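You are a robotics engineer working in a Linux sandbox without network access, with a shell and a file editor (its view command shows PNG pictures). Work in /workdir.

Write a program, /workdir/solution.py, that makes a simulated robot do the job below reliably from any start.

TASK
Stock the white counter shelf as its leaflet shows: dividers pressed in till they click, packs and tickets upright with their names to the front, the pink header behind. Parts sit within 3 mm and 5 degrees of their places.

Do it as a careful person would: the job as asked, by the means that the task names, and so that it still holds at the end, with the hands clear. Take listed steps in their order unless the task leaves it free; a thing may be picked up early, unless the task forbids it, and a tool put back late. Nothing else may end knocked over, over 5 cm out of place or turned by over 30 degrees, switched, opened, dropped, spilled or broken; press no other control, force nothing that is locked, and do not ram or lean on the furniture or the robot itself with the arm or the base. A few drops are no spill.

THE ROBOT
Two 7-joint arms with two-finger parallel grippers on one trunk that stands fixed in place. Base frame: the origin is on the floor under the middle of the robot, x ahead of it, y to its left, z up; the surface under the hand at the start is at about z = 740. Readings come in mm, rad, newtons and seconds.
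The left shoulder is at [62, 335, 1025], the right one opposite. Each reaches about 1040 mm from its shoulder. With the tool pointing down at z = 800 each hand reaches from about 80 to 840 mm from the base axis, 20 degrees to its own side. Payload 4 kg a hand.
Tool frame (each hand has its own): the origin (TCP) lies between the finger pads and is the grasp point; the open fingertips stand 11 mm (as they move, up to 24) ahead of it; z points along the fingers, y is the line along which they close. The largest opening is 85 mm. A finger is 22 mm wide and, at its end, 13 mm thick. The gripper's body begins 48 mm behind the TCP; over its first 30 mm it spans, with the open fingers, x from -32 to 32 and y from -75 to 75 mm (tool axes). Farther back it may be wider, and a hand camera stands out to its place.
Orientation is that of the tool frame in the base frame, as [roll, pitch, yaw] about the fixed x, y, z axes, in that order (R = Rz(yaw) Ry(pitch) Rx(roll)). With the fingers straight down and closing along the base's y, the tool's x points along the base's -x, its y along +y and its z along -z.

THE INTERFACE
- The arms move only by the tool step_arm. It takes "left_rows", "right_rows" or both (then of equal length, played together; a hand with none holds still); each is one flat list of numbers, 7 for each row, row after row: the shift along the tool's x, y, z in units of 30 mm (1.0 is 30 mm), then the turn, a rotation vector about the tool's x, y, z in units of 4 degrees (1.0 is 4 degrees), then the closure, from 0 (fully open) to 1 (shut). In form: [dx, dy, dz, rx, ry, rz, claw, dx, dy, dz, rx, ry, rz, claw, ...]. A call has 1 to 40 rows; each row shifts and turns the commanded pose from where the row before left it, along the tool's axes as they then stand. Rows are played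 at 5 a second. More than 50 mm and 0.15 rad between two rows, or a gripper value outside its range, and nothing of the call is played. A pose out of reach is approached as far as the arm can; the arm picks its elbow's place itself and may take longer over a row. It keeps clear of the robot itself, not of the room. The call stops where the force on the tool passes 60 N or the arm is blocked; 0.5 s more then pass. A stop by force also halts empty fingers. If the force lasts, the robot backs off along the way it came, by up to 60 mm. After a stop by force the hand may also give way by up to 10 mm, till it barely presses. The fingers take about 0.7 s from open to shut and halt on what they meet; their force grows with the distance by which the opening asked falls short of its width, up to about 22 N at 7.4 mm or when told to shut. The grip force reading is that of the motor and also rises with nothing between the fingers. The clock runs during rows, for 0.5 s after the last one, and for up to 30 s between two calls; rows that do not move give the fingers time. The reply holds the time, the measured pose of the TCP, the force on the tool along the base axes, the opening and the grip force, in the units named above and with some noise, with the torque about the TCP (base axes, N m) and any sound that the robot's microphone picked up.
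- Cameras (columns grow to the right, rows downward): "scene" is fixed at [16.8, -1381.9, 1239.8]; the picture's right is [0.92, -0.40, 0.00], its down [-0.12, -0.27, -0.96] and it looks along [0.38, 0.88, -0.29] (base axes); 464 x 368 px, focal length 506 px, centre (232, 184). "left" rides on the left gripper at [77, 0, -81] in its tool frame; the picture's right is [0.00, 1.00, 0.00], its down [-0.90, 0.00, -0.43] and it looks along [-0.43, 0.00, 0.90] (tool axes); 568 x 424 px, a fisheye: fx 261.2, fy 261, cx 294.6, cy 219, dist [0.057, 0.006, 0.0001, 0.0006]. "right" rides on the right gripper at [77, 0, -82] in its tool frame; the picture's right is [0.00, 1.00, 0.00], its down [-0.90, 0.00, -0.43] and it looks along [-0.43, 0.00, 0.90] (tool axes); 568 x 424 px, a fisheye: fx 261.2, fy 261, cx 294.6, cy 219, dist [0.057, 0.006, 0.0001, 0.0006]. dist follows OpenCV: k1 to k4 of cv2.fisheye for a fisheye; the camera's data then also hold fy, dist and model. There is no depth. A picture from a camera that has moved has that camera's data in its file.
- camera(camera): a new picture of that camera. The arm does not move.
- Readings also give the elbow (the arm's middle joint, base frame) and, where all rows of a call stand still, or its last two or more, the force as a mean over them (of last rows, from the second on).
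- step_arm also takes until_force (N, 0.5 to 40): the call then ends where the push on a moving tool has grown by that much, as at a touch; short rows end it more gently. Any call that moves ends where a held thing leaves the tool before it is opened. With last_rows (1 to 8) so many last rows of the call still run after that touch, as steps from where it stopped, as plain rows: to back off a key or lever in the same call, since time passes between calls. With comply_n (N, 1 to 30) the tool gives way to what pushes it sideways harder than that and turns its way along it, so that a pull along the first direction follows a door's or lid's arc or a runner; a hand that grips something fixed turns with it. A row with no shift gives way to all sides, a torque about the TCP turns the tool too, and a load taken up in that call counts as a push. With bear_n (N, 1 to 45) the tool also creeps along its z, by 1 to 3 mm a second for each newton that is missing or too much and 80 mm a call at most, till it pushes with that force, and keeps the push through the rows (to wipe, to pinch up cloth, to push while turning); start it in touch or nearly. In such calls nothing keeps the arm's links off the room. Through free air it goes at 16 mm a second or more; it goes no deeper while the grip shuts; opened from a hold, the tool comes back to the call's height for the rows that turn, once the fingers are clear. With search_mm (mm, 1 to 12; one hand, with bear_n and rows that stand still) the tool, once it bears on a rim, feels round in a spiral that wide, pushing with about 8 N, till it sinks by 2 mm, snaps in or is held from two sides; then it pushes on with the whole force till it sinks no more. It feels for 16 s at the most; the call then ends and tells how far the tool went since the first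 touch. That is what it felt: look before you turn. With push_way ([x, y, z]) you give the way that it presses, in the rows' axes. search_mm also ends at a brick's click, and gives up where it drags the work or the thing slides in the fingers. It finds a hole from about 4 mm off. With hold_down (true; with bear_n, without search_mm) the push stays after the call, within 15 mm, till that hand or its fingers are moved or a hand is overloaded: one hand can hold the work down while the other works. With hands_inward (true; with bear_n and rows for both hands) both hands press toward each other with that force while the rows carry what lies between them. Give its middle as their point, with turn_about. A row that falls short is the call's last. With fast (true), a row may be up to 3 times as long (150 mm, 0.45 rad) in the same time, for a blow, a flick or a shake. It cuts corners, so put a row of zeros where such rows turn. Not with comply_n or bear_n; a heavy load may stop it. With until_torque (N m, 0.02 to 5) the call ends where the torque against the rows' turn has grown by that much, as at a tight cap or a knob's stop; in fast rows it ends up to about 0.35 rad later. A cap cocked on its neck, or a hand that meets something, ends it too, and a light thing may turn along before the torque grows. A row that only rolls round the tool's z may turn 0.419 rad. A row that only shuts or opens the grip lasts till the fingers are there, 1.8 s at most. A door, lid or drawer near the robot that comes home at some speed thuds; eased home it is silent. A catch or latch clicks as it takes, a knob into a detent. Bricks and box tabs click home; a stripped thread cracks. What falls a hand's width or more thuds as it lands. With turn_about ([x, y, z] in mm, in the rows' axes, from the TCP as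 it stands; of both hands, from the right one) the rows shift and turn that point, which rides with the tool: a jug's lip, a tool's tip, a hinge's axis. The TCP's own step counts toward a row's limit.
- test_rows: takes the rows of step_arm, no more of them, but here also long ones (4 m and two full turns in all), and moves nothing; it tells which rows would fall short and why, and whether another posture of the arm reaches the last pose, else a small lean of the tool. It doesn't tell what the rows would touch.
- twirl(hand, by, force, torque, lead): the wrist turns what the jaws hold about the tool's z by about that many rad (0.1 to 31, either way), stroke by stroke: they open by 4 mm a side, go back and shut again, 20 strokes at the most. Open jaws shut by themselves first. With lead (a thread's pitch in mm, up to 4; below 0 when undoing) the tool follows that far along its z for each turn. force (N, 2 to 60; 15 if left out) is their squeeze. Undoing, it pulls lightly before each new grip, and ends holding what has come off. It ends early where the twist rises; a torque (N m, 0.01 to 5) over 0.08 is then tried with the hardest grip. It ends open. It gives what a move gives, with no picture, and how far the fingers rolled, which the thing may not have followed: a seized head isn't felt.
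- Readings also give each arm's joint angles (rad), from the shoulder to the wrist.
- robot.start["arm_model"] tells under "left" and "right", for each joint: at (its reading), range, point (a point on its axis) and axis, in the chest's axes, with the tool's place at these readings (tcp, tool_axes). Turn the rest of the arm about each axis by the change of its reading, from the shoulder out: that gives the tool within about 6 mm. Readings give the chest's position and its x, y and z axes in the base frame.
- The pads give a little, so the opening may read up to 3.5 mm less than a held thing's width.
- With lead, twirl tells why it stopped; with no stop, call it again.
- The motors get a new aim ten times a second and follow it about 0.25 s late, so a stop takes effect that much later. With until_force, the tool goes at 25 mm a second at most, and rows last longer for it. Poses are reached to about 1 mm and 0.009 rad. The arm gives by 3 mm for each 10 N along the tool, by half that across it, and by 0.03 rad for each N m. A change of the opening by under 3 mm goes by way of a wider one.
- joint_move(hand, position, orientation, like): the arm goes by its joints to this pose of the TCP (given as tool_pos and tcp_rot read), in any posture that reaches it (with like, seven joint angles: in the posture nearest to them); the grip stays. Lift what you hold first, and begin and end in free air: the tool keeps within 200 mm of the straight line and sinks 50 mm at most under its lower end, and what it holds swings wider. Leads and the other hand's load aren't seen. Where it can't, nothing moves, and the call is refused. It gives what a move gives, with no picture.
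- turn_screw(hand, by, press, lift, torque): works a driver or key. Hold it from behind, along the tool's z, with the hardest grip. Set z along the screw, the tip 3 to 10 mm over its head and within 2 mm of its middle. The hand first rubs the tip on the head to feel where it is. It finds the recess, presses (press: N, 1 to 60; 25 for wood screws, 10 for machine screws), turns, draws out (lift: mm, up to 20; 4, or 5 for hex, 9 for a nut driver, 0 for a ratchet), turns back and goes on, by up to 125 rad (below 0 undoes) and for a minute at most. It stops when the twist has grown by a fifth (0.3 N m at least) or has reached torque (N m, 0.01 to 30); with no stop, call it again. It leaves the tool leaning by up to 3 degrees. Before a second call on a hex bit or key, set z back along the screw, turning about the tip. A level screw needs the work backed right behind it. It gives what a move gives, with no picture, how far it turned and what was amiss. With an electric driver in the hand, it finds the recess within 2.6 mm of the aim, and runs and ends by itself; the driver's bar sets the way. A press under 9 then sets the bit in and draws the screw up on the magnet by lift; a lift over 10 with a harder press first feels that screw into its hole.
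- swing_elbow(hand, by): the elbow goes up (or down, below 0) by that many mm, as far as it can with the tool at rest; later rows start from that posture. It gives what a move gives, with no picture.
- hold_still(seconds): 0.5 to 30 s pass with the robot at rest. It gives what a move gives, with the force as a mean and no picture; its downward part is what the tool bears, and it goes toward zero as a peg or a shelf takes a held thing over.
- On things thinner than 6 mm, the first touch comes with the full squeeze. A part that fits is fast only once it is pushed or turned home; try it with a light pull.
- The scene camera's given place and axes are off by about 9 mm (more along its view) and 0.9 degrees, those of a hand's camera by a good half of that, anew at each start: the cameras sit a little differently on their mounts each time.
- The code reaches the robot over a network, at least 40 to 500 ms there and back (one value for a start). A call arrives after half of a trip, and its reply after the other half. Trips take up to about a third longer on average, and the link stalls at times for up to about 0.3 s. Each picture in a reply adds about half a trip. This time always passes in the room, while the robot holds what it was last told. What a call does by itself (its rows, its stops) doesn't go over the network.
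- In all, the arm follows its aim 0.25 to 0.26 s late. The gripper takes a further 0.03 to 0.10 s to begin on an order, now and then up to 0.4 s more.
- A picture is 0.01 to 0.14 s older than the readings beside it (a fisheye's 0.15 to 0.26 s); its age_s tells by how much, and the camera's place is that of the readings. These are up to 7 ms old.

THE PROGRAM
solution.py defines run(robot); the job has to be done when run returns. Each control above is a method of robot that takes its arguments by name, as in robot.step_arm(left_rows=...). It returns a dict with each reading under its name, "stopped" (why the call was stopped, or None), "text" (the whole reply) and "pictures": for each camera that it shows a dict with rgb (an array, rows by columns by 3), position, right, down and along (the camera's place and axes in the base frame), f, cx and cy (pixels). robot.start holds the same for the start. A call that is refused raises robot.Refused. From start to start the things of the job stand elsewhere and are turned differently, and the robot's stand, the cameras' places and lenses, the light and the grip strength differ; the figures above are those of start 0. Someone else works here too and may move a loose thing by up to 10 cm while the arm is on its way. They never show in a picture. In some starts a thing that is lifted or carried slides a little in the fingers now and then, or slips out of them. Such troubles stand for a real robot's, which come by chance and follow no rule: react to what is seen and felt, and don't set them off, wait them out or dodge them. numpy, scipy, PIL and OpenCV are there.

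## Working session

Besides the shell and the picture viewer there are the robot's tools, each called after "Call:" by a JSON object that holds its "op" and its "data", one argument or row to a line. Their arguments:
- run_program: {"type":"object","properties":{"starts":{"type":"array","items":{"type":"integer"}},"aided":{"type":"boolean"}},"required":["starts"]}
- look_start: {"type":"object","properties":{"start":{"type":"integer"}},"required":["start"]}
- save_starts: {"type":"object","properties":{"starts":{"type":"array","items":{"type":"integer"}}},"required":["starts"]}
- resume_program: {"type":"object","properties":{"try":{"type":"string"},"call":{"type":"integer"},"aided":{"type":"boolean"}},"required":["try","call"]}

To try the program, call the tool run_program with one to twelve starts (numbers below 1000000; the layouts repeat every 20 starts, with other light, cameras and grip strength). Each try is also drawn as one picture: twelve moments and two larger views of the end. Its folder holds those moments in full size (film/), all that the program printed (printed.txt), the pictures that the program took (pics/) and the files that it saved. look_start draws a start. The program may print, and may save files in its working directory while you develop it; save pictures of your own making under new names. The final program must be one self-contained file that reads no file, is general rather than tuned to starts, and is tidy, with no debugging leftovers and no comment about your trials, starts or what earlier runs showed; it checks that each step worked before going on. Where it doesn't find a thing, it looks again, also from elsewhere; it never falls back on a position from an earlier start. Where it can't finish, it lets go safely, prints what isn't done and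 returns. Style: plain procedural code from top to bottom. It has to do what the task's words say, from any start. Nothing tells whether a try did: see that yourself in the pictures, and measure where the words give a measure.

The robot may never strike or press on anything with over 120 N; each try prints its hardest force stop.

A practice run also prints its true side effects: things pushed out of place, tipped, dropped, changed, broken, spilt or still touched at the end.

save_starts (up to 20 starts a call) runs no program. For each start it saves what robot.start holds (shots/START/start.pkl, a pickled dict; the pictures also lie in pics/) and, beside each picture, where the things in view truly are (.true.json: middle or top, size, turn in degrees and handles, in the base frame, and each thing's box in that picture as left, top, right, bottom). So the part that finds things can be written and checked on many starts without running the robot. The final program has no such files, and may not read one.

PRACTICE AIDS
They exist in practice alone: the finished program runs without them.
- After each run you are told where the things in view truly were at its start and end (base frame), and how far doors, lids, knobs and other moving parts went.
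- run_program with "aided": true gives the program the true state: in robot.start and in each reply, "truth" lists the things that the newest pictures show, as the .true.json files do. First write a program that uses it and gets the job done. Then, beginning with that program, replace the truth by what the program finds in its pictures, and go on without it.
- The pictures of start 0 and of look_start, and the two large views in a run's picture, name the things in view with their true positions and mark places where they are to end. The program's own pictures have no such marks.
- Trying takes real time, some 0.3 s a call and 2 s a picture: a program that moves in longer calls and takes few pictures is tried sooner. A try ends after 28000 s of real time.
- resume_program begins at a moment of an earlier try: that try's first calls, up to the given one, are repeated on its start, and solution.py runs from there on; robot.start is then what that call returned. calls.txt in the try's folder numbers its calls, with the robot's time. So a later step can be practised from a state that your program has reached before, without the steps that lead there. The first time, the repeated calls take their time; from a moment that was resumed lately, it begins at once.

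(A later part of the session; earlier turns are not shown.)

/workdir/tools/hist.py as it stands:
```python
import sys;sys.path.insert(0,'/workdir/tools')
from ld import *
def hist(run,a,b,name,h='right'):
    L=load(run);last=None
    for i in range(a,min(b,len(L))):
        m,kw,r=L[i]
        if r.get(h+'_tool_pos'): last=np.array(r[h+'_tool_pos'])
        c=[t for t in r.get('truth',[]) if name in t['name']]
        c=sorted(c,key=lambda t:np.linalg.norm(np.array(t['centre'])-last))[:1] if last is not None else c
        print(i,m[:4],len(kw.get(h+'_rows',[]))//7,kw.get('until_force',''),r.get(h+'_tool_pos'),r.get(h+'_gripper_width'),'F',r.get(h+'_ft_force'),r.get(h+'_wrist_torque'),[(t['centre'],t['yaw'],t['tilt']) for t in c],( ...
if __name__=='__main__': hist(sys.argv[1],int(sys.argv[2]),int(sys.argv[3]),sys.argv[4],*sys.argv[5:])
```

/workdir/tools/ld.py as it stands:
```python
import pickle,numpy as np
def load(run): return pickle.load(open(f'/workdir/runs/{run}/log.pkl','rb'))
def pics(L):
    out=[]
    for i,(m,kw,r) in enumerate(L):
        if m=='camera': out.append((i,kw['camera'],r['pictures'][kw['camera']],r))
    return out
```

```bash
cd /workdir && for s in 9 26; do echo == $s; sed -n '/GROUP/,$p' runs/016_start$s/notes.txt | grep -v -E "match|fits|route|shelf check|mouth" | cut -c1-170 | head -48; done
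```

```text
== 9
[60] GROUP 0
[64] hover divider [0.12, 0.3, 0.0] -0.02 0.99 0.71 T[-0.2, -0.2, 0.0] y-0 t0
[66] closed divider right [0.23, -0.06, 0.2] 3.0 [0.0, 0.0, -0.2]
[70] RELEASED divider
[71] MISHAP released
[72] DROPPED divider [331.68, -196.12, 843.97] 0.1 NOW [328.0, -182.0, 744.0] yaw 107.0 tilt 96
[83] again divider [328.14, -181.72, 744.08] 106.72 98.07 0.95 T[0.1, 0.2, -0.2] y0 t96
[87] hover divider [0.08, 0.2, -0.57] -0.23 0.95 0.89 T[0.0, 0.0, 0.4] y-1 t96
[90]    >> stopped in row 1 (left hand): the held thing left the tool; the commanded pose is now the  []
[90] MISHAP the part slipped out of the fingers
[101] again divider [287.86, -43.49, 766.0] 0.17 0.0 0.55 T[25.5, -216.6, 0.0] y-89 t0
[110] again divider [286.14, -33.07, 757.71] -0.04 0.0 0.64 T[28.0, -226.9, 8.3] y-89 t0
[113] hover divider [1.19, 0.0, 0.0] 0.18 1.0 0.29 T[26.1, -227.0, 8.3] y-89 t0
[117] closed divider right [0.03, 0.43, -0.61] 10.1 [-0.6, -0.4, 1.8]
[117] MISHAP the divider is not in the fingers
[118] DROPPED divider [286.82, -33.07, 757.72] 10.1 NOW [314.0, -260.0, 766.0] yaw -89.0 tilt 0
[129] again divider [283.88, -32.92, 757.9] 179.91 8.07 0.57 T[-29.0, 227.0, 12.2] y-89 t0
[138] again divider [286.56, -46.12, 757.86] -179.96 0.0 0.56 T[-27.3, 213.9, 8.1] y-89 t0
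[141] hover divider [-0.83, -0.0, 0.0] -0.08 1.0 0.16 T[-26.8, 213.9, 8.1] y-89 t0
[144] closed divider right [-0.21, -0.21, 0.54] 10.2 [-2.3, 0.9, 0.3]
[144] MISHAP the divider is not in the fingers
[150] hover divider [-0.36, -0.16, 0.0] -0.08 0.99 0.7 T[-0.1, -0.3, 0.0] y-0 t0
[153] closed divider right [0.11, -0.1, 0.2] 2.9 [1.0, 0.6, 0.4]
[159]    >> stopped in row 4 (right hand): the force on the tool changed by as much as was asked; the  ['heard: snap']
[168] hover divider [0.67, 0.33, 0.0] -0.13 1.0 0.56 T[-0.3, -0.0, 0.0] y1 t0
[173] closed divider right [0.44, -0.34, -0.22] 3.4 [-0.1, -0.9, 0.8]
[184]    >> stopped in row 19 (right hand): the force on the tool changed by as much as was asked; the ['heard: snap']
[184] pressed 4 -0.08 True T[-0.4, 0.3, 0.0] y-0 t0
[199] again divider [287.37, -33.27, 757.81] 0.01 0.0 0.63 T[205.6, -116.7, 19.2] y86 t0
[202] hover divider [0.25, -0.0, -0.0] -0.24 1.0 0.24 T[200.2, -211.9, 19.2] y87 t0
[204] closed divider right [-0.27, 0.42, 0.19] 9.8 [2.1, -0.3, -0.5]
[204] MISHAP the divider is not in the fingers
[205] DROPPED divider [286.73, -33.22, 757.91] 9.8 NOW [487.0, -246.0, 777.0] yaw -93.0 tilt 0
[213]    >> stopped in row 4 (left hand): the held thing left the tool; the commanded pose is now the  ['heard: thud']
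[213] MISHAP the part slipped out of the fingers
[222] again divider [286.8, -33.04, 757.81] 0.01 0.0 0.67 T[206.2, -117.0, 19.2] y86 t0
[225] hover divider [0.64, 0.04, 0.0] 0.04 1.0 0.29 T[199.3, -213.2, 19.2] y87 t0
[229] closed divider right [-0.11, 0.15, -0.31] 10.0 [0.0, 0.4, 2.2]
[229] MISHAP the divider is not in the fingers
[230] DROPPED divider [286.88, -32.71, 758.11] 10.0 NOW [487.0, -246.0, 777.0] yaw -93.0 tilt 0
[241] again divider [284.07, -45.85, 758.01] 0.09 7.19 0.59 T[204.8, -104.5, 44.5] y86 t0
[250] again divider [283.01, -32.57, 758.21] 0.04 9.66 0.66 T[197.9, -213.6, 52.4] y87 t0
[253] hover divider [4.37, 0.71, 0.74] -1.08 1.0 0.15 T[197.5, -210.5, 52.3] y88 t0
[255] hover divider [-2.15, -0.79, -0.37] 2.44 0.89 0.26 T[190.5, -218.4, 51.1] y86 t0
[259] closed divider right [-0.18, -0.15, -0.48] 10.4 [3.9, 0.2, 0.0]
[259] MISHAP the divider is not in the fingers
[271] again divider [287.24, -33.39, 757.85] -180.0 0.0 0.66 T[-205.8, 116.6, 19.2] y86 t0
[274] hover divider [-0.06, -0.03, 0.0] -0.11 1.0 0.23 T[-200.1, 212.3, 19.2] y87 t0
== 26
[59] GROUP 0
[63] hover divider [-0.31, -0.73, 0.0] -0.13 1.0 0.85 T[-0.2, 0.6, 0.0] y0 t0
[66] closed divider right [0.23, 0.42, -0.6] 3.2 [0.2, 0.4, -0.6]
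[71] RELEASED divider
[72] MISHAP released
[73] DROPPED divider [464.62, -29.08, 844.75] 0.0 NOW [477.0, -32.0, 744.0] yaw -12.0 tilt 96
[84] again divider [477.47, -32.83, 744.51] -12.52 98.26 0.88 T[0.6, 0.7, -0.6] y1 t96
[88] hover divider [0.15, 2.03, -1.01] 0.02 0.85 0.91 T[0.4, -1.3, 0.5] y1 t96
[91] MISHAP the left hand fell short
[92] MISHAP the left hand fell short
[103] again divider [380.31, 7.33, 758.85] 0.06 14.6 0.71 T[55.0, -135.4, 21.3] y70 t0
[112] again divider [385.86, 3.31, 757.86] -0.03 0.0 0.63 T[53.2, -131.3, 8.1] y70 t0
[115] hover divider [0.92, 0.0, 0.0] 0.29 1.0 0.24 T[51.6, -131.5, 8.1] y70 t0
[117] closed divider right [0.31, 0.38, -0.16] 10.0 [1.1, 0.5, 0.9]
[117] MISHAP the divider is not in the fingers
[123] hover divider [-0.05, 0.24, 0.0] 0.06 1.0 0.86 T[0.7, -0.1, 0.0] y-0 t0
[128] closed divider right [-0.26, 0.14, -0.4] 3.3 [-0.5, 0.1, -0.2]
[146]    >> stopped in row 20 (right hand): the force on the tool changed by as much as was asked; the ['heard: snap']
[146] pressed 4 0.02 True T[0.6, -0.2, 0.0] y0 t0
[155] hover divider [-0.73, -0.8, 0.0] 0.1 1.0 0.85 T[-159.3, 121.1, 11.0] y34 t0
[161] closed divider right [-0.22, -0.31, -0.8] 2.8 [-0.4, -0.3, -0.4]
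[181] MISHAP the divider did not go in
[189] set down True [0.22, -0.17, -0.1] T[133.8, -94.6, 11.0] y-90 t0
[200] again divider [479.33, -102.55, 766.0] -178.7 0.0 0.89 T[-134.6, 93.5, 11.0] y-89 t0
[204] hover divider [0.02, 0.41, 0.0] -0.06 1.0 0.83 T[-134.7, 93.0, 11.0] y-89 t0
[210] closed divider right [0.16, -0.58, -0.0] 3.1 [-0.8, 0.5, 0.2]
[228] MISHAP the divider did not go in
[239] set down True [-1.03, 0.21, 0.2] T[-133.8, 94.6, 11.0] y-90 t0
[250] again divider [480.15, -102.29, 766.0] -178.4 0.0 0.89 T[-133.3, 94.5, 11.0] y-90 t0
[254] hover divider [0.25, 0.26, 0.0] 0.03 1.0 0.84 T[-133.5, 94.3, 11.0] y-90 t0
[259] closed divider right [0.15, -0.09, 0.6] 3.0 [-0.5, -0.5, -0.9]
[269]    >> stopped in row 18 (right hand): the force on the tool changed by as much as was asked; the ['heard: snap']
[269] deeper 1.0
[285] again divider [385.19, 2.99, 758.32] -180.0 3.54 0.67 T[-229.3, 196.1, 31.5] y-88 t0
[288] hover divider [0.0, -0.0, 0.0] 0.0 0.0 0.43 T[-229.3, 196.1, 31.5] y-88 t0
[288] MISHAP the divider is not where it was
[298] again divider [385.52, 3.14, 757.98] -0.07 0.0 0.66 T[230.7, -195.8, 19.0] y-88 t0
[301] hover divider [0.0, 0.0, 0.0] -0.0 0.0 0.17 T[230.7, -195.8, 19.0] y-88 t0
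[301] MISHAP the divider is not where it was
[311] again divider [385.24, 3.05, 758.1] 179.87 3.47 0.68 T[-229.7, 195.6, 31.8] y-88 t0
[314] hover divider [0.0, -0.0, 0.0] -0.0 0.0 0.45 T[-229.7, 195.6, 31.8] y-88 t0
[314] MISHAP the divider is not where it was
[324] again divider [385.62, 3.23, 757.76] 0.02 0.0 0.65 T[230.3, -196.3, 19.2] y-88 t0
[327] hover divider [-0.0, 0.0, 0.0] 0.0 0.0 0.17 T[230.3, -196.3, 19.2] y-88 t0
[327] MISHAP the divider is not where it was
[337] again divider [384.95, 3.09, 758.09] 179.98 4.1 0.67 T[-229.2, 196.0, 34.8] y-88 t0
[340] hover divider [-0.0, -0.0, -0.0] 0.0 0.0 0.39 T[-229.2, 196.0, 34.8] y-88 t0
[340] MISHAP the divider is not where it was
```

```bash
cd /workdir/tools && python hist.py 016_start9 86 92 divider left | cut -c1-230; python hist.py 016_start26 88 94 divider left | cut -c1-230; cd ..; for s in 3 8; do echo == $s; sed -n '/RELEASED/,$p' runs/016_start$s/notes.txt | grep -v -E "match|fits|route|shelf check|mouth|heard|deeper" | cut -c1-150 | head -36; done
```

```text
86 step 36  [284.1, -185.1, 798.1] 58.3 F [0.2, -1.1, 0.2] [0.0, 0.0, -0.02] [([328.0, -182.0, 744.0], 107.0, 96)]  
87 came 0  None None F None None [([328.0, -182.0, 744.0], 107.0, 96)]  
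88 step 22 5 [289.5, -193.4, 764.0] 58.3 F [0.1, -0.3, -0.3] [0.06, -0.03, -0.01] [([328.0, -182.0, 744.0], 107.0, 96)] stopped in row 21 (left hand): 
89 step 4 5 [289.4, -193.0, 764.5] 58.3 F [-0.6, 1.1, 1.0] [0.03, 0.0, 0.0] [([328.0, -182.0, 744.0], 107.0, 96)] stopped in row 3 (left hand):  
90 step 2  [291.0, -194.2, 772.7] 9.0 F [0.0, 0.1, 4.9] [-0.02, 0.01, 0.03] [([323.0, -165.0, 745.0], 109.0, 94)] stopped in row 1 (left hand):  
91 step 12  [291.3, -194.0, 876.1] 9.0 F [0.5, 0.0, 0.6] [-0.02, 0.02, -0.01] [([323.0, -164.0, 848.0], 109.0, 94)]  
88 came 0  None None F None None [([439.0, -128.0, 766.0], -110.0, 0), ([477.0, -32.0, 744.0], -12.0, 96)]  
89 step 21 5 [471.1, -71.5, 764.2] 58.5 F [-0.6, 1.0, 0.6] [-0.01, 0.01, 0.0] [([477.0, -32.0, 744.0], -12.0, 96)] stopped in row 21 (left hand): 
90 step 4 5 [471.8, -71.3, 764.2] 58.5 F [-0.7, 0.4, -0.3] [0.01, -0.02, -0.01] [([477.0, -32.0, 744.0], -12.0, 96)] stopped in row 4 (left hand):  
91 step 2  [470.5, -73.2, 772.1] 9.8 F [-4.1, 0.3, 12.3] [0.15, 0.06, 0.43] [([495.0, -37.0, 744.0], -11.0, 96)]  
92 step 12  [470.7, -72.0, 872.0] 9.1 F [0.7, 0.3, -0.2] [0.01, 0.01, -0.01] [([497.0, -37.0, 843.0], -9.0, 97)]  
93 step 4  [470.9, -72.1, 879.8] 9.1 F [0.3, -0.2, -0.4] [-0.05, 0.03, 0.01] [([497.0, -37.0, 851.0], -9.0, 97)]  
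== 3
[72] RELEASED divider
[73] MISHAP released
[74] DROPPED divider [385.27, -256.89, 844.19] 0.5 NOW [379.0, -306.0, 752.0] yaw -91.0 tilt 75
[85] again divider [389.75, -338.65, 744.56] -90.55 96.01 0.83 T[-3.9, -11.1, -33.1] y-0 t75
[94] again divider [389.5, -338.97, 744.49] -90.45 96.8 0.78 T[-3.5, -10.8, -33.5] y-1 t75
[94] MISHAP no hand can take the divider
[104] again divider [389.36, -339.12, 744.28] -90.4 98.07 0.77 T[-3.0, -10.6, -33.8] y-1 t75
[104] MISHAP no hand can take the divider
[113] again divider [389.59, -338.81, 744.34] -90.33 96.34 0.79 T[-4.0, -10.8, -33.4] y-1 t75
[113] MISHAP no hand can take the divider
[116] hover divider [-0.1, 0.22, 0.0] 0.13 0.99 0.62 T[0.2, -0.7, 0.0] y-1 t0
[118] closed divider right [0.24, 0.22, 0.2] 3.3 [-0.4, 0.4, 1.0]
[130] pressed 4 -0.08 True T[0.5, 0.2, 0.0] y-0 t0
[138] hover divider [0.0, 0.0, 0.0] 0.0 0.0 0.27 T[-2.3, -10.7, -14.0] y-3 t75
[138] MISHAP the divider is not where it was
[148] again divider [378.76, -306.3, 752.33] -91.47 70.05 0.88 T[0.2, 0.2, -0.4] y0 t75
[152] hover divider [-0.18, -2.43, -0.49] 0.09 0.69 0.68 T[0.4, 2.7, 0.1] y0 t75
[155] closed divider left [-0.78, -0.6, 4.0] 9.1 [-1.3, 5.0, 4.7]
[155] MISHAP the divider is not in the fingers
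[156] DROPPED divider [377.38, -303.81, 754.26] 9.1 NOW [378.0, -325.0, 758.0] yaw -103.0 tilt 68
[168] again divider [378.12, -311.84, 776.96] 86.06 18.61 0.65 T[-19.8, -0.8, -17.6] y-6 t93
[171] hover divider [0.01, -0.19, -0.0] 0.19 0.4 0.49 T[-19.8, -0.6, -17.6] y-6 t93
[171] MISHAP the divider is not where it was
[181] again divider [376.16, -313.47, 777.82] 87.58 14.41 0.6 T[-16.7, -0.2, -20.6] y-8 t93
[190] again divider [377.53, -325.8, 753.73] -94.03 94.69 0.83 T[-0.2, 0.4, -0.9] y-6 t93
[193] hover divider [0.01, -0.28, -0.18] 0.0 0.87 0.56 T[-0.2, 0.7, -0.7] y-6 t93
[198] closed divider right [0.34, -0.33, 0.53] 52.1 [-0.3, 0.6, 2.6]
[206] set down True [-1.15, 1.17, 0.1] T[-1.0, 2.0, 0.3] y0 t87
[217] again divider [372.23, -242.86, 744.24] -94.13 97.34 0.95 T[0.4, 0.7, -0.9] y0 t96
[221] hover divider [0.16, -2.2, -1.22] -0.02 0.94 0.92 T[0.2, 2.9, 0.4] y-0 t96
[226] closed divider left [-0.3, -0.93, 3.17] 52.2 [-0.7, -5.9, 14.0]
[274] MISHAP the hands cannot pass the divider
[288] again divider [371.67, -244.43, 744.51] -95.69 97.5 0.95 T[0.6, 0.3, -0.4] y-0 t96
[293] hover divider [0.15, -1.61, -1.12] -0.0 0.94 0.92 T[0.4, 1.9, 0.7] y-0 t96
[296] closed divider left [-0.11, -1.43, 3.92] 52.5 [-0.5, 0.3, 1.8]
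[344] MISHAP the hands cannot pass the divider
== 8
[70] RELEASED divider
[71] MISHAP released
[72] DROPPED divider [370.55, -173.21, 843.19] 0.0 NOW [362.0, -220.0, 754.0] yaw -107.0 tilt 70
[83] again divider [374.26, -250.8, 744.0] -106.68 97.29 0.81 T[-6.5, -20.6, -27.0] y-0 t70
[92] again divider [374.43, -250.68, 743.59] -106.64 95.75 0.79 T[-7.7, -20.7, -26.7] y-0 t70
[92] MISHAP no hand can take the divider
[102] again divider [374.36, -250.65, 743.82] -106.63 96.59 0.79 T[-7.1, -20.6, -26.8] y-0 t70
[102] MISHAP no hand can take the divider
[111] again divider [374.26, -250.72, 743.71] -106.59 96.42 0.79 T[-7.3, -20.5, -26.9] y-0 t70
[111] MISHAP no hand can take the divider
[114] hover divider [5.09, -0.03, 0.0] -0.05 0.35 0.38 T[-11.5, 21.2, -12.0] y-0 t70
[114] MISHAP the divider is not where it was
[124] again divider [361.23, -220.49, 754.06] -106.33 65.59 0.92 T[-0.2, 0.6, -0.6] y-1 t70
[128] hover divider [-0.19, -1.34, -0.41] 0.34 0.58 0.59 T[-0.0, 1.9, -0.2] y-1 t70
[131] closed divider left [-0.51, -0.19, 5.3] 9.1 [-0.2, 1.0, 0.1]
[131] MISHAP the divider is not in the fingers
[132] DROPPED divider [360.26, -218.87, 754.04] 9.1 NOW [356.0, -240.0, 757.0] yaw -112.0 tilt 71
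[144] again divider [367.86, -273.15, 743.92] -100.94 96.52 0.72 T[-5.6, -17.9, -31.1] y-0 t77
[149] hover divider [0.23, -0.39, -2.03] -0.07 0.61 0.38 T[-5.8, -17.3, -29.3] y-1 t77
[151] MISHAP the fingers met something at the divider
[162] again divider [367.76, -273.88, 744.04] -100.62 96.46 0.72 T[-5.6, -18.6, -30.8] y-0 t77
[167] hover divider [0.17, -0.35, -1.55] -0.06 0.59 0.43 T[-5.7, -18.0, -29.4] y-1 t77
[169] MISHAP the fingers met something at the divider
[173] hover divider [0.12, -0.23, 0.0] 0.04 1.0 0.71 T[0.1, 1.3, 0.0] y0 t0
[179] closed divider right [-0.89, -0.0, -0.6] 3.3 [-0.3, 0.2, -0.1]
[203] again divider [354.61, -240.83, 752.14] -105.86 72.56 0.92 T[-0.8, 0.4, 0.3] y6 t77
[208] hover divider [-0.32, -1.95, -0.89] 0.09 0.59 0.63 T[-0.5, 2.4, 1.2] y6 t77
[212] closed divider left [-0.34, -0.34, 1.63] 52.2 [-0.3, 2.2, 5.6]
[256] MISHAP the hands cannot pass the divider
[265] set down True [0.56, 0.32, 0.73] T[1.0, 1.2, 0.6] y5 t94
[277] again divider [356.75, -174.23, 744.11] -105.67 98.31 0.94 T[0.2, 1.1, -0.5] y-0 t96
[281] hover divider [0.3, -0.54, -2.02] -0.08 0.89 0.95 T[-0.1, 1.7, 1.5] y-1 t96
[284] closed divider left [0.65, -0.42, 4.53] 51.9 [0.0, 0.2, 2.8]
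[286] meeting [421.68, -20.0, 850.0] [0.0, 20.0, 22.0] 46.88 -38.51
[295] closed divider right [0.11, -0.12, -0.13] 3.1 [-0.4, 0.6, -0.3]
[322] again divider [367.8, -276.01, 743.87] -100.51 97.31 0.93 T[-18.9, 173.0, -108.6] y8 t0
```

```bash
cd /workdir; for s in 1 2 5 10 14; do echo == $s; sed -n '/GROUP/,$p' runs/016_start$s/notes.txt | grep -v -E "match|fits|route|shelf check|^ |Traceback|Error|GROUP" | cut -c1-175 | head -34; done
```

```text
== 1
[62] hover blue ticket [-0.4, -0.12, 0.0] -0.0 1.0 0.74 T[-1.0, 0.4, 0.0] y-0 t0
[65] closed blue ticket right [-0.28, 0.51, -0.5] 56.0 [-1.0, -0.2, -0.5]
[70] spiral from [0.57, 2.74, 13.6] T[0.9, 2.7, 13.0] y-0 t1
[71]    >> stopped in row 3 (right hand): it sank and bears again, or is held from two sides; the com ['the right tool went since the first touch: [-2.3, 1.6, -11.1]']
[71] spiral blue ticket 0.5 [-0.73, 0.25, 0.5] T[-1.1, 0.7, 0.0] y-0 t0 stopped in row 3 (right hand): it sank and bears again, or is held from two sides; the commanded pose i
[77] measure blue ticket [0.46, -1.25, -0.04] [3.58, 0.0, 0.06] 0.79 TRUE T[-1.3, 0.5, 0.0] y-0 t0
[80] hover blue ticket [-0.94, 2.94, -0.18] -0.07 0.87 0.28 T[-0.8, -1.1, 0.1] y-0 t0
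[86] closed blue ticket right [0.29, -0.01, 0.61] 56.0 [0.0, -0.8, 3.5]
[91] spiral from [0.32, 1.68, 14.58] T[0.7, 0.5, 15.0] y-0 t4
[92]    >>  ['the right tool went since the first touch: [-2.1, -0.1, -0.8]']

[92] END real 912.08 cpu 116.34 sim 295.2
== 2
[63] hover blue ticket [0.07, -0.6, 0.0] -0.29 1.0 0.72 T[-0.0, 0.2, 0.0] y-0 t0
[65] closed blue ticket right [-0.18, 0.55, 0.1] 56.1 [-0.1, -0.1, 0.0]
[70] spiral from [1.02, -0.87, 14.19] T[1.1, -0.9, 14.0] y-0 t0
[71]    >> stopped in row 3 (right hand): it sank and bears again, or is held from two sides; the com ['the right tool went since the first touch: [-1.4, -0.2, 0.0]']
[71] spiral blue ticket 0.4 [0.68, -1.02, 0.51] T[1.1, -0.9, 0.0] y-0 t2 stopped in row 3 (right hand): it sank and bears again, or is held from two sides; the commanded pose 
[77] measure blue ticket [0.75, -1.5, -0.06] [4.85, 0.0, -0.13] 0.78 TRUE T[0.7, -1.4, 0.0] y-0 t0
[80] hover blue ticket [0.26, 2.0, -0.17] 0.09 0.8 0.46 T[-0.3, -1.9, 0.2] y-0 t0
[82] closed blue ticket right [0.71, -0.03, 0.29] 56.3 [-0.1, 0.4, 0.1]
[84] spiral from [1.78, -0.7, 14.0] T[2.5, -2.7, 14.0] y-0 t5
[85]    >> stopped in row 3 (right hand): it sank and bears again, or is held from two sides; the com ['the right tool went since the first touch: [2.2, 1.6, -10.4]']
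[85] spiral blue ticket 0.71 [0.67, 1.88, 0.7] T[1.0, 0.5, 1.0] y-0 t5 stopped in row 3 (right hand): it sank and bears again, or is held from two sides; the commanded pose is
[91] measure blue ticket [-0.04, -1.6, -0.07] [4.93, -0.0, -0.01] 0.82 TRUE T[0.6, -1.3, 0.0] y-0 t0
[94] hover blue ticket [0.34, 2.16, -0.19] 0.25 0.83 0.38 T[0.3, -1.8, 0.2] y-1 t0
[100] closed blue ticket right [-0.89, 0.27, -1.04] 55.9 [2.9, -0.2, 3.1]
[104] spiral from [1.34, -1.27, 14.43] T[1.3, -3.4, 13.0] y-0 t5
[105]    >> stopped in row 3 (right hand): it sank and bears again, or is held from two sides; the com ['the right tool went since the first touch: [3.3, 1.1, -10.3]']
[105] spiral blue ticket 2.25 [0.84, 2.55, 2.25] T[0.9, 0.7, 1.0] y-0 t5 stopped in row 3 (right hand): it sank and bears again, or is held from two sides; the commanded pose 
[111] measure blue ticket [0.12, -1.64, -0.07] [4.99, 0.0, 0.05] 0.84 TRUE T[0.6, -1.5, 0.0] y-0 t0
[114] hover blue ticket [0.33, 1.75, -0.15] -0.04 0.83 0.42 T[0.1, -1.6, 0.2] y-0 t0
[116] closed blue ticket right [-0.67, 0.28, 0.18] 56.1 [-0.9, 0.0, 1.9]
[121] spiral from [0.94, -0.86, 13.2] T[0.4, -2.5, 13.0] y-0 t5
[122]    >> stopped in row 3 (right hand): it sank and bears again, or is held from two sides; the com ['the right tool went since the first touch: [1.8, 0.0, -10.6]']
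[122] spiral blue ticket 0.72 [1.09, 1.4, 0.73] T[0.7, -0.5, 0.0] y-0 t4 stopped in row 3 (right hand): it sank and bears again, or is held from two sides; the commanded pose 
[128] measure blue ticket [0.86, -1.53, -0.07] [5.22, -0.0, -0.08] 0.87 TRUE T[1.7, -1.6, 0.0] y-0 t0
[138] again blue ticket [433.88, -114.75, 766.99] -81.58 8.64 0.68 T[1.0, -1.7, 2.3] y-0 t0
[141] hover blue ticket [0.21, 0.19, -0.03] 0.24 0.86 0.38 T[0.7, -1.9, 2.3] y-1 t0
[143] closed blue ticket right [-0.26, -0.22, 0.1] 56.1 [-1.1, -0.4, 5.8]
[148] spiral from [1.5, -0.13, 13.8] T[1.5, -2.6, 14.0] y-1 t9
[149]    >> stopped in row 3 (right hand): it sank and bears again, or is held from two sides; the com ['the right tool went since the first touch: [-4.0, -0.8, -15.7]']
[149] spiral blue ticket -5.1 [2.01, -5.01, -5.09] T[1.8, -7.7, -5.0] y-1 t9 stopped in row 3 (right hand): it sank and bears again, or is held from two sides; the commanded p
[155] measure blue ticket [1.41, -2.12, -0.11] [6.21, -0.0, -0.03] 0.53 TRUE T[3.2, -26.9, -28.0] y-0 t90
[158] hover blue ticket [-2.38, 5.99, -0.65] 10.78 0.3 0.05 T[-1.7, -33.9, -24.4] y-11 t90
[158] MISHAP the blue ticket is not where it was
[168] again blue ticket [408.07, -120.77, 741.52] -85.42 85.25 0.88 T[0.1, -0.6, 1.0] y3 t90
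== 5
[63] hover blue ticket [-0.45, 0.11, 0.0] -0.5 1.0 0.68 T[-1.2, -0.2, 0.0] y0 t0
[66] closed blue ticket right [-0.09, 0.31, 0.3] 56.0 [0.4, 0.1, -0.5]
[71] spiral from [1.76, -0.56, 14.51] T[2.1, -0.9, 14.0] y1 t0
[72]    >> stopped in row 3 (right hand): it sank and bears again, or is held from two sides; the com ['the right tool went since the first touch: [0.4, 2.6, -11.0]']
[72] spiral blue ticket -0.0 [-0.58, 0.11, 0.01] T[-0.9, 0.3, 0.0] y-0 t0 stopped in row 3 (right hand): it sank and bears again, or is held from two sides; the commanded pose
[78] measure blue ticket [0.69, -1.61, -0.05] [4.46, 0.0, 0.03] 0.78 TRUE T[-0.8, 0.4, 0.0] y-1 t0
[81] hover blue ticket [-0.66, 2.73, -0.21] -0.21 0.83 0.34 T[-0.9, -0.7, 0.1] y-0 t0
[87] closed blue ticket right [0.16, -0.44, 0.39] 56.0 [0.8, 2.5, 2.2]
[89] spiral from [1.51, -0.98, 14.0] T[1.1, -1.7, 14.0] y-1 t4
[90]    >> stopped in row 3 (right hand): it sank and bears again, or is held from two sides; the com ['the right tool went since the first touch: [2.5, 1.9, -10.3]']
[90] spiral blue ticket 0.61 [-0.59, 2.27, 0.61] T[-0.8, 1.4, 1.0] y-1 t4 stopped in row 3 (right hand): it sank and bears again, or is held from two sides; the commanded pose
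[96] measure blue ticket [0.31, -1.16, -0.1] [5.91, 0.0, 0.11] 0.84 TRUE T[-0.7, 0.2, 0.0] y-0 t0
[99] hover blue ticket [0.18, 2.33, -0.24] -0.08 0.85 0.36 T[-1.2, -1.0, 0.2] y-0 t0
[104] closed blue ticket right [0.28, -0.24, 0.28] 56.2 [-0.7, 2.2, 0.2]
[109] spiral from [1.11, -1.39, 14.04] T[1.2, -2.9, 14.0] y-0 t6
[110]    >> stopped in row 3 (right hand): it sank and bears again, or is held from two sides; the com ['the right tool went since the first touch: [3.3, 1.6, -10.4]']
[110] spiral blue ticket 0.62 [-0.75, 2.57, 0.68] T[-0.6, 1.2, 1.0] y-0 t5 stopped in row 3 (right hand): it sank and bears again, or is held from two sides; the commanded pos
[116] measure blue ticket [0.22, -1.53, -0.07] [4.93, -0.0, 0.23] 0.78 TRUE T[-0.9, 0.3, 0.0] y-1 t0
[119] hover blue ticket [-0.25, 2.87, -0.25] -0.01 0.83 0.35 T[-0.9, -1.0, 0.2] y-1 t0
[123] closed blue ticket right [-0.54, 0.18, -0.31] 55.9 [-0.8, 0.3, 2.8]
[126] spiral from [0.63, -1.02, 13.81] T[0.9, -2.8, 13.0] y-1 t5
[127]    >> stopped in row 3 (right hand): it sank and bears again, or is held from two sides; the com ['the right tool went since the first touch: [-4.3, 0.0, -16.3]']
[127] spiral blue ticket -4.79 [0.3, -5.07, -4.78] T[-0.3, -6.7, -5.0] y-1 t5 stopped in row 3 (right hand): it sank and bears again, or is held from two sides; the commanded 
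[133] measure blue ticket [0.58, -2.88, -0.18] [8.13, -0.0, -0.02] 0.71 TRUE T[1.0, -6.9, -11.0] y-1 t6
[143] again blue ticket [512.11, -166.27, 758.26] -87.7 6.58 0.87 T[-0.3, -0.1, -0.3] y-0 t6
[146] hover blue ticket [-0.08, 0.26, 0.03] 0.07 0.92 0.47 T[-0.2, -0.3, -0.3] y-0 t6
[150] closed blue ticket right [-0.05, 0.42, -0.63] 62.0 [-0.3, 4.5, 1.2]
[150] MISHAP the blue ticket is not in the fingers
[151] DROPPED blue ticket [512.58, -164.3, 758.86] 62.0 NOW [512.0, -166.0, 758.0] yaw -88.0 tilt 6
[162] again blue ticket [512.58, -166.33, 758.87] -87.71 6.45 0.86 T[-0.4, -0.5, -0.9] y-0 t6
[165] hover blue ticket [-0.12, 0.34, 0.04] 0.84 0.92 0.47 T[-0.3, -0.8, -1.0] y-1 t6
[167] closed blue ticket right [0.08, 0.44, -0.26] 62.1 [0.1, 4.2, 0.4]
[167] MISHAP the blue ticket is not in the fingers
[168] DROPPED blue ticket [513.09, -164.34, 759.57] 62.1 NOW [512.0, -166.0, 758.0] yaw -88.0 tilt 6
== 10
[62] hover blue ticket [-0.2, -0.15, 0.0] -0.3 1.0 0.79 T[-0.4, 0.6, 0.0] y-0 t0
[65] closed blue ticket right [0.67, 0.41, -0.0] 56.0 [-0.6, 0.3, 0.0]
[68] spiral from [-1.39, -1.27, 14.2] T[-1.6, -0.4, 14.0] y1 t0
[69]    >> stopped in row 3 (right hand): it sank and bears again, or is held from two sides; the com ['the right tool went since the first touch: [0.3, -0.5, -9.9]']
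[69] spiral blue ticket 0.2 [-0.2, -0.35, 0.21] T[-0.5, 0.5, 0.0] y-0 t0 stopped in row 3 (right hand): it sank and bears again, or is held from two sides; the commanded pose 
[75] measure blue ticket [-0.57, -1.66, -0.06] [4.87, 0.0, -0.09] 0.82 TRUE T[-0.4, 0.3, 0.0] y-0 t0
[78] hover blue ticket [0.14, 2.57, -0.22] 0.13 0.85 0.36 T[0.1, -0.6, 0.1] y-0 t0
[84] closed blue ticket right [0.74, 0.27, -0.11] 56.2 [-0.4, 0.2, -0.2]
[85]    >> stopped in row 11 (right hand): the held thing left the tool; the commanded pose is now th []
[85] MISHAP the part slipped out of the fingers
[86] DROPPED blue ticket [424.13, -146.18, 804.91] 0.0 NOW [424.0, -146.0, 774.0] yaw -88.0 tilt 12
[97] again blue ticket [423.46, -145.72, 774.25] -87.79 12.11 0.77 T[0.4, 0.5, -0.2] y-0 t12
[100] hover blue ticket [0.08, -0.1, 0.02] 0.04 0.96 0.55 T[0.3, 0.6, -0.2] y-0 t12
[102] closed blue ticket right [0.35, 0.39, 0.27] 55.9 [0.7, -0.1, 0.1]
[104] spiral from [-0.82, -1.3, 14.35] T[-0.4, -0.7, 14.0] y-0 t0
[105]    >> stopped in row 3 (right hand): it sank and bears again, or is held from two sides; the com ['the right tool went since the first touch: [0.7, 0.1, 0.1]']
[105] spiral blue ticket -0.07 [-0.05, -0.23, -0.09] T[-0.4, 0.3, 0.0] y-0 t0 stopped in row 3 (right hand): it sank and bears again, or is held from two sides; the commanded 
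[111] measure blue ticket [-0.45, -1.08, -0.07] [5.12, -0.01, -0.3] 0.85 TRUE T[-0.1, 0.2, 0.0] y-0 t0
[114] hover blue ticket [0.41, 2.34, -0.21] 0.21 0.8 0.29 T[-0.1, -1.0, 0.2] y-0 t0
[116] closed blue ticket right [-0.27, -0.04, 0.13] 55.8 [0.2, 0.0, -0.2]
[118] spiral from [-1.19, -1.97, 13.65] T[-1.3, -2.7, 14.0] y1 t5
[119]    >> stopped in row 3 (right hand): it sank and bears again, or is held from two sides; the com ['the right tool went since the first touch: [-3.2, 1.3, -16.5]']
[119] spiral blue ticket -5.53 [-2.75, -4.69, -5.56] T[-2.4, -5.7, -6.0] y1 t6 stopped in row 3 (right hand): it sank and bears again, or is held from two sides; the commanded
[125] measure blue ticket [-0.56, -2.43, -0.19] [8.39, -0.02, -0.36] 0.61 TRUE T[-3.8, -8.6, -11.0] y-0 t0
[128] hover blue ticket [-0.6, -0.46, 0.07] 0.25 0.72 0.42 T[-2.6, -7.3, -9.9] y-0 t0
[132] closed blue ticket right [-0.23, -0.39, -0.04] 56.1 [0.5, 0.6, -0.1]
[135] spiral from [-0.79, -0.89, 13.84] T[-0.8, -8.7, 4.0] y1 t8
[136]    >>  ['the right tool went since the first touch: [-3.5, 1.6, -0.2]']

[136] END real 1062.82 cpu 132.33 sim 430.5
== 14
[62] hover blue ticket [0.41, -0.33, 0.0] -0.3 1.0 0.76 T[-1.5, -0.2, 0.0] y-0 t0
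[64] closed blue ticket right [-0.08, -0.52, -0.1] 55.9 [-0.2, 0.2, 2.7]
[66] spiral from [-1.7, -0.67, 14.11] T[-1.8, -0.5, 14.0] y-0 t0
[67]    >> stopped in row 3 (right hand): it sank and bears again, or is held from two sides; the com ['the right tool went since the first touch: [0.9, 0.0, 0.0]']
[67] spiral blue ticket 0.4 [-1.42, 0.32, 0.39] T[-1.8, 0.5, 0.0] y-0 t0 stopped in row 3 (right hand): it sank and bears again, or is held from two sides; the commanded pose 
[73] measure blue ticket [-0.57, -1.21, -0.04] [3.89, 0.0, -0.09] 0.82 TRUE T[-1.6, -0.5, 0.0] y-0 t0
[76] hover blue ticket [0.38, 2.47, -0.17] 0.18 0.87 0.34 T[-1.4, -1.7, 0.2] y-0 t0
[79] closed blue ticket right [0.45, 0.46, -0.45] 56.0 [-1.3, 0.0, 1.9]
[84] spiral from [-1.87, -0.05, 13.42] T[-1.6, -2.5, 13.0] y-0 t4
[85]    >> stopped in row 3 (right hand): it sank and bears again, or is held from two sides; the com ['the right tool went since the first touch: [2.9, -0.5, -10.3]']
[85] spiral blue ticket 1.35 [-1.32, 2.9, 1.35] T[-1.6, 0.5, 1.0] y-0 t5 stopped in row 3 (right hand): it sank and bears again, or is held from two sides; the commanded pose 
[91] measure blue ticket [-0.27, -1.51, -0.06] [4.69, 0.0, -0.15] 0.81 TRUE T[-1.6, -0.3, 0.0] y-0 t0
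[94] hover blue ticket [-0.24, 2.9, -0.24] 0.12 0.87 0.4 T[-1.1, -1.7, 0.2] y-0 t0
[98] closed blue ticket right [-0.73, 0.17, -0.15] 56.1 [-0.2, -0.6, -0.7]
[103] spiral from [-1.0, -0.12, 13.84] T[-0.6, -2.3, 13.0] y-0 t5
[104]    >> stopped in row 3 (right hand): it sank and bears again, or is held from two sides; the com ['the right tool went since the first touch: [3.2, 0.3, -10.0]']
[104] spiral blue ticket 1.15 [-1.36, 3.09, 1.13] T[-1.6, 0.7, 1.0] y-0 t5 stopped in row 3 (right hand): it sank and bears again, or is held from two sides; the commanded pos
[110] measure blue ticket [-0.89, -1.25, -0.08] [5.31, 0.0, 0.01] 0.81 TRUE T[-1.7, -0.5, 0.0] y-0 t0
[113] hover blue ticket [0.41, 2.21, -0.21] 0.19 0.85 0.34 T[-1.2, -1.5, 0.2] y-0 t0
[116] closed blue ticket right [0.46, -0.26, 0.02] 56.0 [-0.3, 1.0, 1.9]
[121] spiral from [-1.59, -0.66, 14.28] T[-1.7, -2.5, 14.0] y-0 t5
[122]    >> stopped in row 3 (right hand): it sank and bears again, or is held from two sides; the com ['the right tool went since the first touch: [2.5, -0.8, -10.3]']
[122] spiral blue ticket 1.18 [-1.21, 2.63, 1.16] T[-0.7, 0.5, 1.0] y-0 t6 stopped in row 3 (right hand): it sank and bears again, or is held from two sides; the commanded pos
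[128] measure blue ticket [0.09, -1.39, -0.07] [5.1, 0.0, -0.04] 0.82 TRUE T[-0.3, -0.6, 0.0] y-0 t0
[138] again blue ticket [551.45, -151.52, 768.41] -89.78 0.0 0.77 T[-0.5, -0.4, 0.6] y-0 t0
[143] measure blue ticket [-0.14, -1.0, -0.08] [5.43, 0.0, 0.07] 0.78 TRUE T[-0.1, -0.5, 0.0] y-0 t0
[146] hover blue ticket [0.49, 2.46, -0.23] 0.18 0.85 0.4 T[-0.4, -1.9, 0.3] y-0 t0
[152] closed blue ticket right [0.05, 0.37, -0.1] 55.8 [-0.8, 0.3, 2.3]
[156] spiral from [-1.08, -0.9, 14.41] T[-1.1, -3.5, 14.0] y-0 t5
[157]    >> stopped in row 3 (right hand): it sank and bears again, or is held from two sides; the com ['the right tool went since the first touch: [-3.6, 3.7, -16.5]']
[157] spiral blue ticket -5.2 [-4.63, -4.18, -5.21] T[-5.1, -6.5, -6.0] y-0 t6 stopped in row 3 (right hand): it sank and bears again, or is held from two sides; the commanded
[163] measure blue ticket [1.48, -3.12, -0.17] [7.84, 0.0, 0.06] 0.76 TRUE T[-5.4, -6.3, -11.0] y-0 t6
[166] hover blue ticket [-1.04, 5.47, -0.75] 0.05 0.53 0.22 T[-5.8, -10.1, -9.5] y-0 t6
[168] hover blue ticket [0.05, 0.13, -0.02] -0.44 0.69 0.22 T[-5.8, -10.2, -9.5] y0 t6
```

```bash
cd /workdir && ls && wc -l dev/*.py && cat dev/p1_base.py
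```

```text
build.sh
dev
dev_015
pics
runs
shots
solution.py
start0
tools
view
  210 dev/p1_base.py
  423 dev/p2_see.py
  132 dev/p3_room.py
  235 dev/p4_find.py
  522 dev/p5_job.py
   50 dev/rec.py
   31 dev/x1.py
   39 dev/x2.py
   22 dev/x3.py
   16 dev/x4.py
   55 dev/x5.py
   69 dev/x6.py
   37 dev/x7.py
   42 dev/x8.py
   72 dev/x9.py
   57 dev/xlib.py
 2012 total
from contextlib import suppress
from functools import lru_cache
from itertools import product

import numpy as np
import cv2
from scipy.spatial.transform import Rotation

inv = np.linalg.inv
norm = np.linalg.norm

FULL_OPENING = 85.0
HANDS = ('right', 'left')
SHOULDER = {'right': np.array([62, -335, 1025]), 'left': np.array([62, 335, 1025])}
WRIST_RANGE = 158.0

robot = None
reading = {}
asked_opening = {}
mount = {}
wood_tone = {}
heard = []


class Mishap(Exception):
    """A step did not work out; the part has to be looked at anew."""


def shift(x=0.0, y=0.0, z=0.0):
    T = np.eye(4)
    T[:3, 3] = x, y, z
    return T


def turn(axis, degrees):
    T = np.eye(4)
    T[:3, :3] = Rotation.from_euler(axis, degrees, degrees=True).as_matrix()
    return T


def twist(v):
    """The pose given by a shift (mm) and a rotation vector (rad)."""
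    T = shift(*v[:3])
    T[:3, :3] = cv2.Rodrigues(np.array(v[3:6], float))[0]
    return T


def rotvec(T):
    return Rotation.from_matrix(T[:3, :3]).as_rotvec()


def apply(T, points):
    return np.asarray(points, float) @ T[:3, :3].T + T[:3, 3]


def unit(v):
    return v / (norm(v, axis=-1, keepdims=True) + 1e-9)


def heading(T):
    """The turn about the vertical, in degrees, judged by the pose's y axis."""
    return np.degrees(np.arctan2(-T[..., 0, 1], T[..., 1, 1]))


def tilt(T):
    """How far the pose's z axis stands from upright, in degrees."""
    return np.degrees(np.arccos(np.clip(T[2, 2], -1, 1)))


def upward_axis(T):
    """That axis of the pose, or its opposite, which points upward the most, in the pose's own frame."""
    k = abs(T[2, :3]).argmax()
    return np.eye(3)[k] * np.sign(T[2, k])


def levelled(T):
    """The pose turned on the spot till its upward axis is vertical."""
    up = T[:3, :3] @ upward_axis(T)
    tip = twist(np.r_[0, 0, 0, unit(np.cross(up, [0, 0, 1])) * np.arccos(min(up[2], 1))])
    return shift(*T[:3, 3]) @ tip @ shift(*-T[:3, 3]) @ T


def apart(A, B):
    """Distance (mm) and angle (degrees) between two poses."""
    return norm(A[:3, 3] - B[:3, 3]), np.degrees(norm(rotvec(inv(A) @ B)))


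DOWN = turn('y', 180)


def pointing_down(x, y, z, yaw):
    return shift(x, y, z) @ turn('z', yaw) @ DOWN


def tool(hand):
    T = shift(*reading[hand + '_tool_pos'])
    T[:3, :3] = Rotation.from_euler('xyz', reading[hand + '_tcp_rot']).as_matrix()
    return T


def opening(hand):
    return reading[hand + '_gripper_width']


def bearing(hand, T):
    return np.degrees(np.arctan2(T[..., 1, 3] - SHOULDER[hand][1], T[..., 0, 3] - SHOULDER[hand][0]))


def wrist_turn(hand, T):
    """How far the wrist stands from the middle of its range, where the camera faces away from the shoulder."""
    return (heading(T) - bearing(hand, T)) % 360 - 180


def extension(hand, T):
    return norm(T[..., :3, 3] - 309.5 * T[..., :3, 2] - SHOULDER[hand], axis=-1)


def in_reach(hand, T):
    return (256 < extension(hand, T)) & (extension(hand, T) < 722) & (abs(wrist_turn(hand, T)) < WRIST_RANGE)


def reaches(hand, *poses):
    return in_reach(hand, np.array(poses)).all()


def stretch(hand, A, B, speed):
    """Poses, one a row, that lead straight from A to B and start and end gently."""
    yaw_a, yaw_b = (bearing(hand, T) + wrist_turn(hand, T) for T in (A, B))
    lean_a, lean_b = turn('z', -yaw_a) @ A, turn('z', -yaw_b) @ B
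    lean = rotvec(inv(lean_a) @ lean_b)
    length = max(norm(B[:3, 3] - A[:3, 3]), 320 * (np.radians(abs(yaw_b - yaw_a)) + norm(lean)))
    sizes = np.ones(1)
    while sizes.sum() < length:
        k = np.arange(len(sizes) + 1)
        sizes = np.minimum(speed, np.minimum(6 * 2.0 ** k, 1.5 * 2.0 ** k[::-1]))
    poses = []
    for s in np.cumsum(sizes) / sizes.sum():
        T = turn('z', yaw_a + s * (yaw_b - yaw_a)) @ lean_a @ twist(np.r_[0, 0, 0, s * lean])
        T[:3, 3] = A[:3, 3] + s * (B[:3, 3] - A[:3, 3])
        poses.append(T)
    return poses


def way_through(hand, goals, speed):
    poses = [tool(hand)]
    for goal in goals:
        poses += stretch(hand, poses[-1], goal, speed)
    return poses[1:]


def rows_through(hand, poses):
    """The rows, as one flat list, that take the tool from where it is through these poses."""
    rows = []
    for A, B in zip([tool(hand)] + poses, poses):
        step = inv(A) @ B
        rows += [*(step[:3, 3] / 30), *(np.degrees(rotvec(step)) / 4), 1 - asked_opening[hand] / FULL_OPENING]
    return [float(value) for value in rows]


def take(reply):
    reading.update(reply)
    heard.append(str(reply.get('heard', '')))
    if 'left the tool' in (reply['stopped'] or ''):
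        raise Mishap('the part slipped out of the fingers')
    return not reply['stopped']


def play(hand, poses, **options):
    """Takes the tool through these poses and tells whether nothing stopped it."""
    for i in range(0, len(poses), 39):
        piece = poses[i:i + 39]
        if not take(robot.step_arm(**{hand + '_rows': rows_through(hand, piece + piece[-1:])}, **options)):
            return False
        if max(apart(tool(hand), piece[-1])) > 7:
            raise Mishap(f'the {hand} hand fell short')
    return True


def move(hand, *goals, speed=42.0):
    if not play(hand, way_through(hand, goals, speed)):
        raise Mishap(f'the {hand} hand was stopped')


def can_move(hand, *goals):
    poses = way_through(hand, goals, 42)
    return 'every row is in reach' in robot.test_rows(**{hand + '_rows': rows_through(hand, poses[::-3][:40][::-1])})['text']


def settle(hand, goal, within=0.8):
    """Takes out what is left of the error after a move, unless something is in the way."""
    for _ in range(4):
        distance, angle = apart(tool(hand), goal)
        if (distance > within or angle > within / 2) and norm(reading[hand + '_ft_force'][:2]) < 3:
            move(hand, goal, speed=6)


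def feel(hand, goal, force, speed):
    """Goes toward the goal and tells whether the tool met something; a touch counts when it repeats or clicks."""
    for _ in range(8):
        before = tool(hand)
        if play(hand, way_through(hand, [goal], speed), until_force=force):
            return False
        if apart(before, tool(hand))[0] < 1.2 or 'snap' in heard[-1]:
            break
    return True


def set_opening(hand, width):
    asked_opening[hand] = float(np.clip(width, 0, FULL_OPENING))
    play(hand, [tool(hand)])
```

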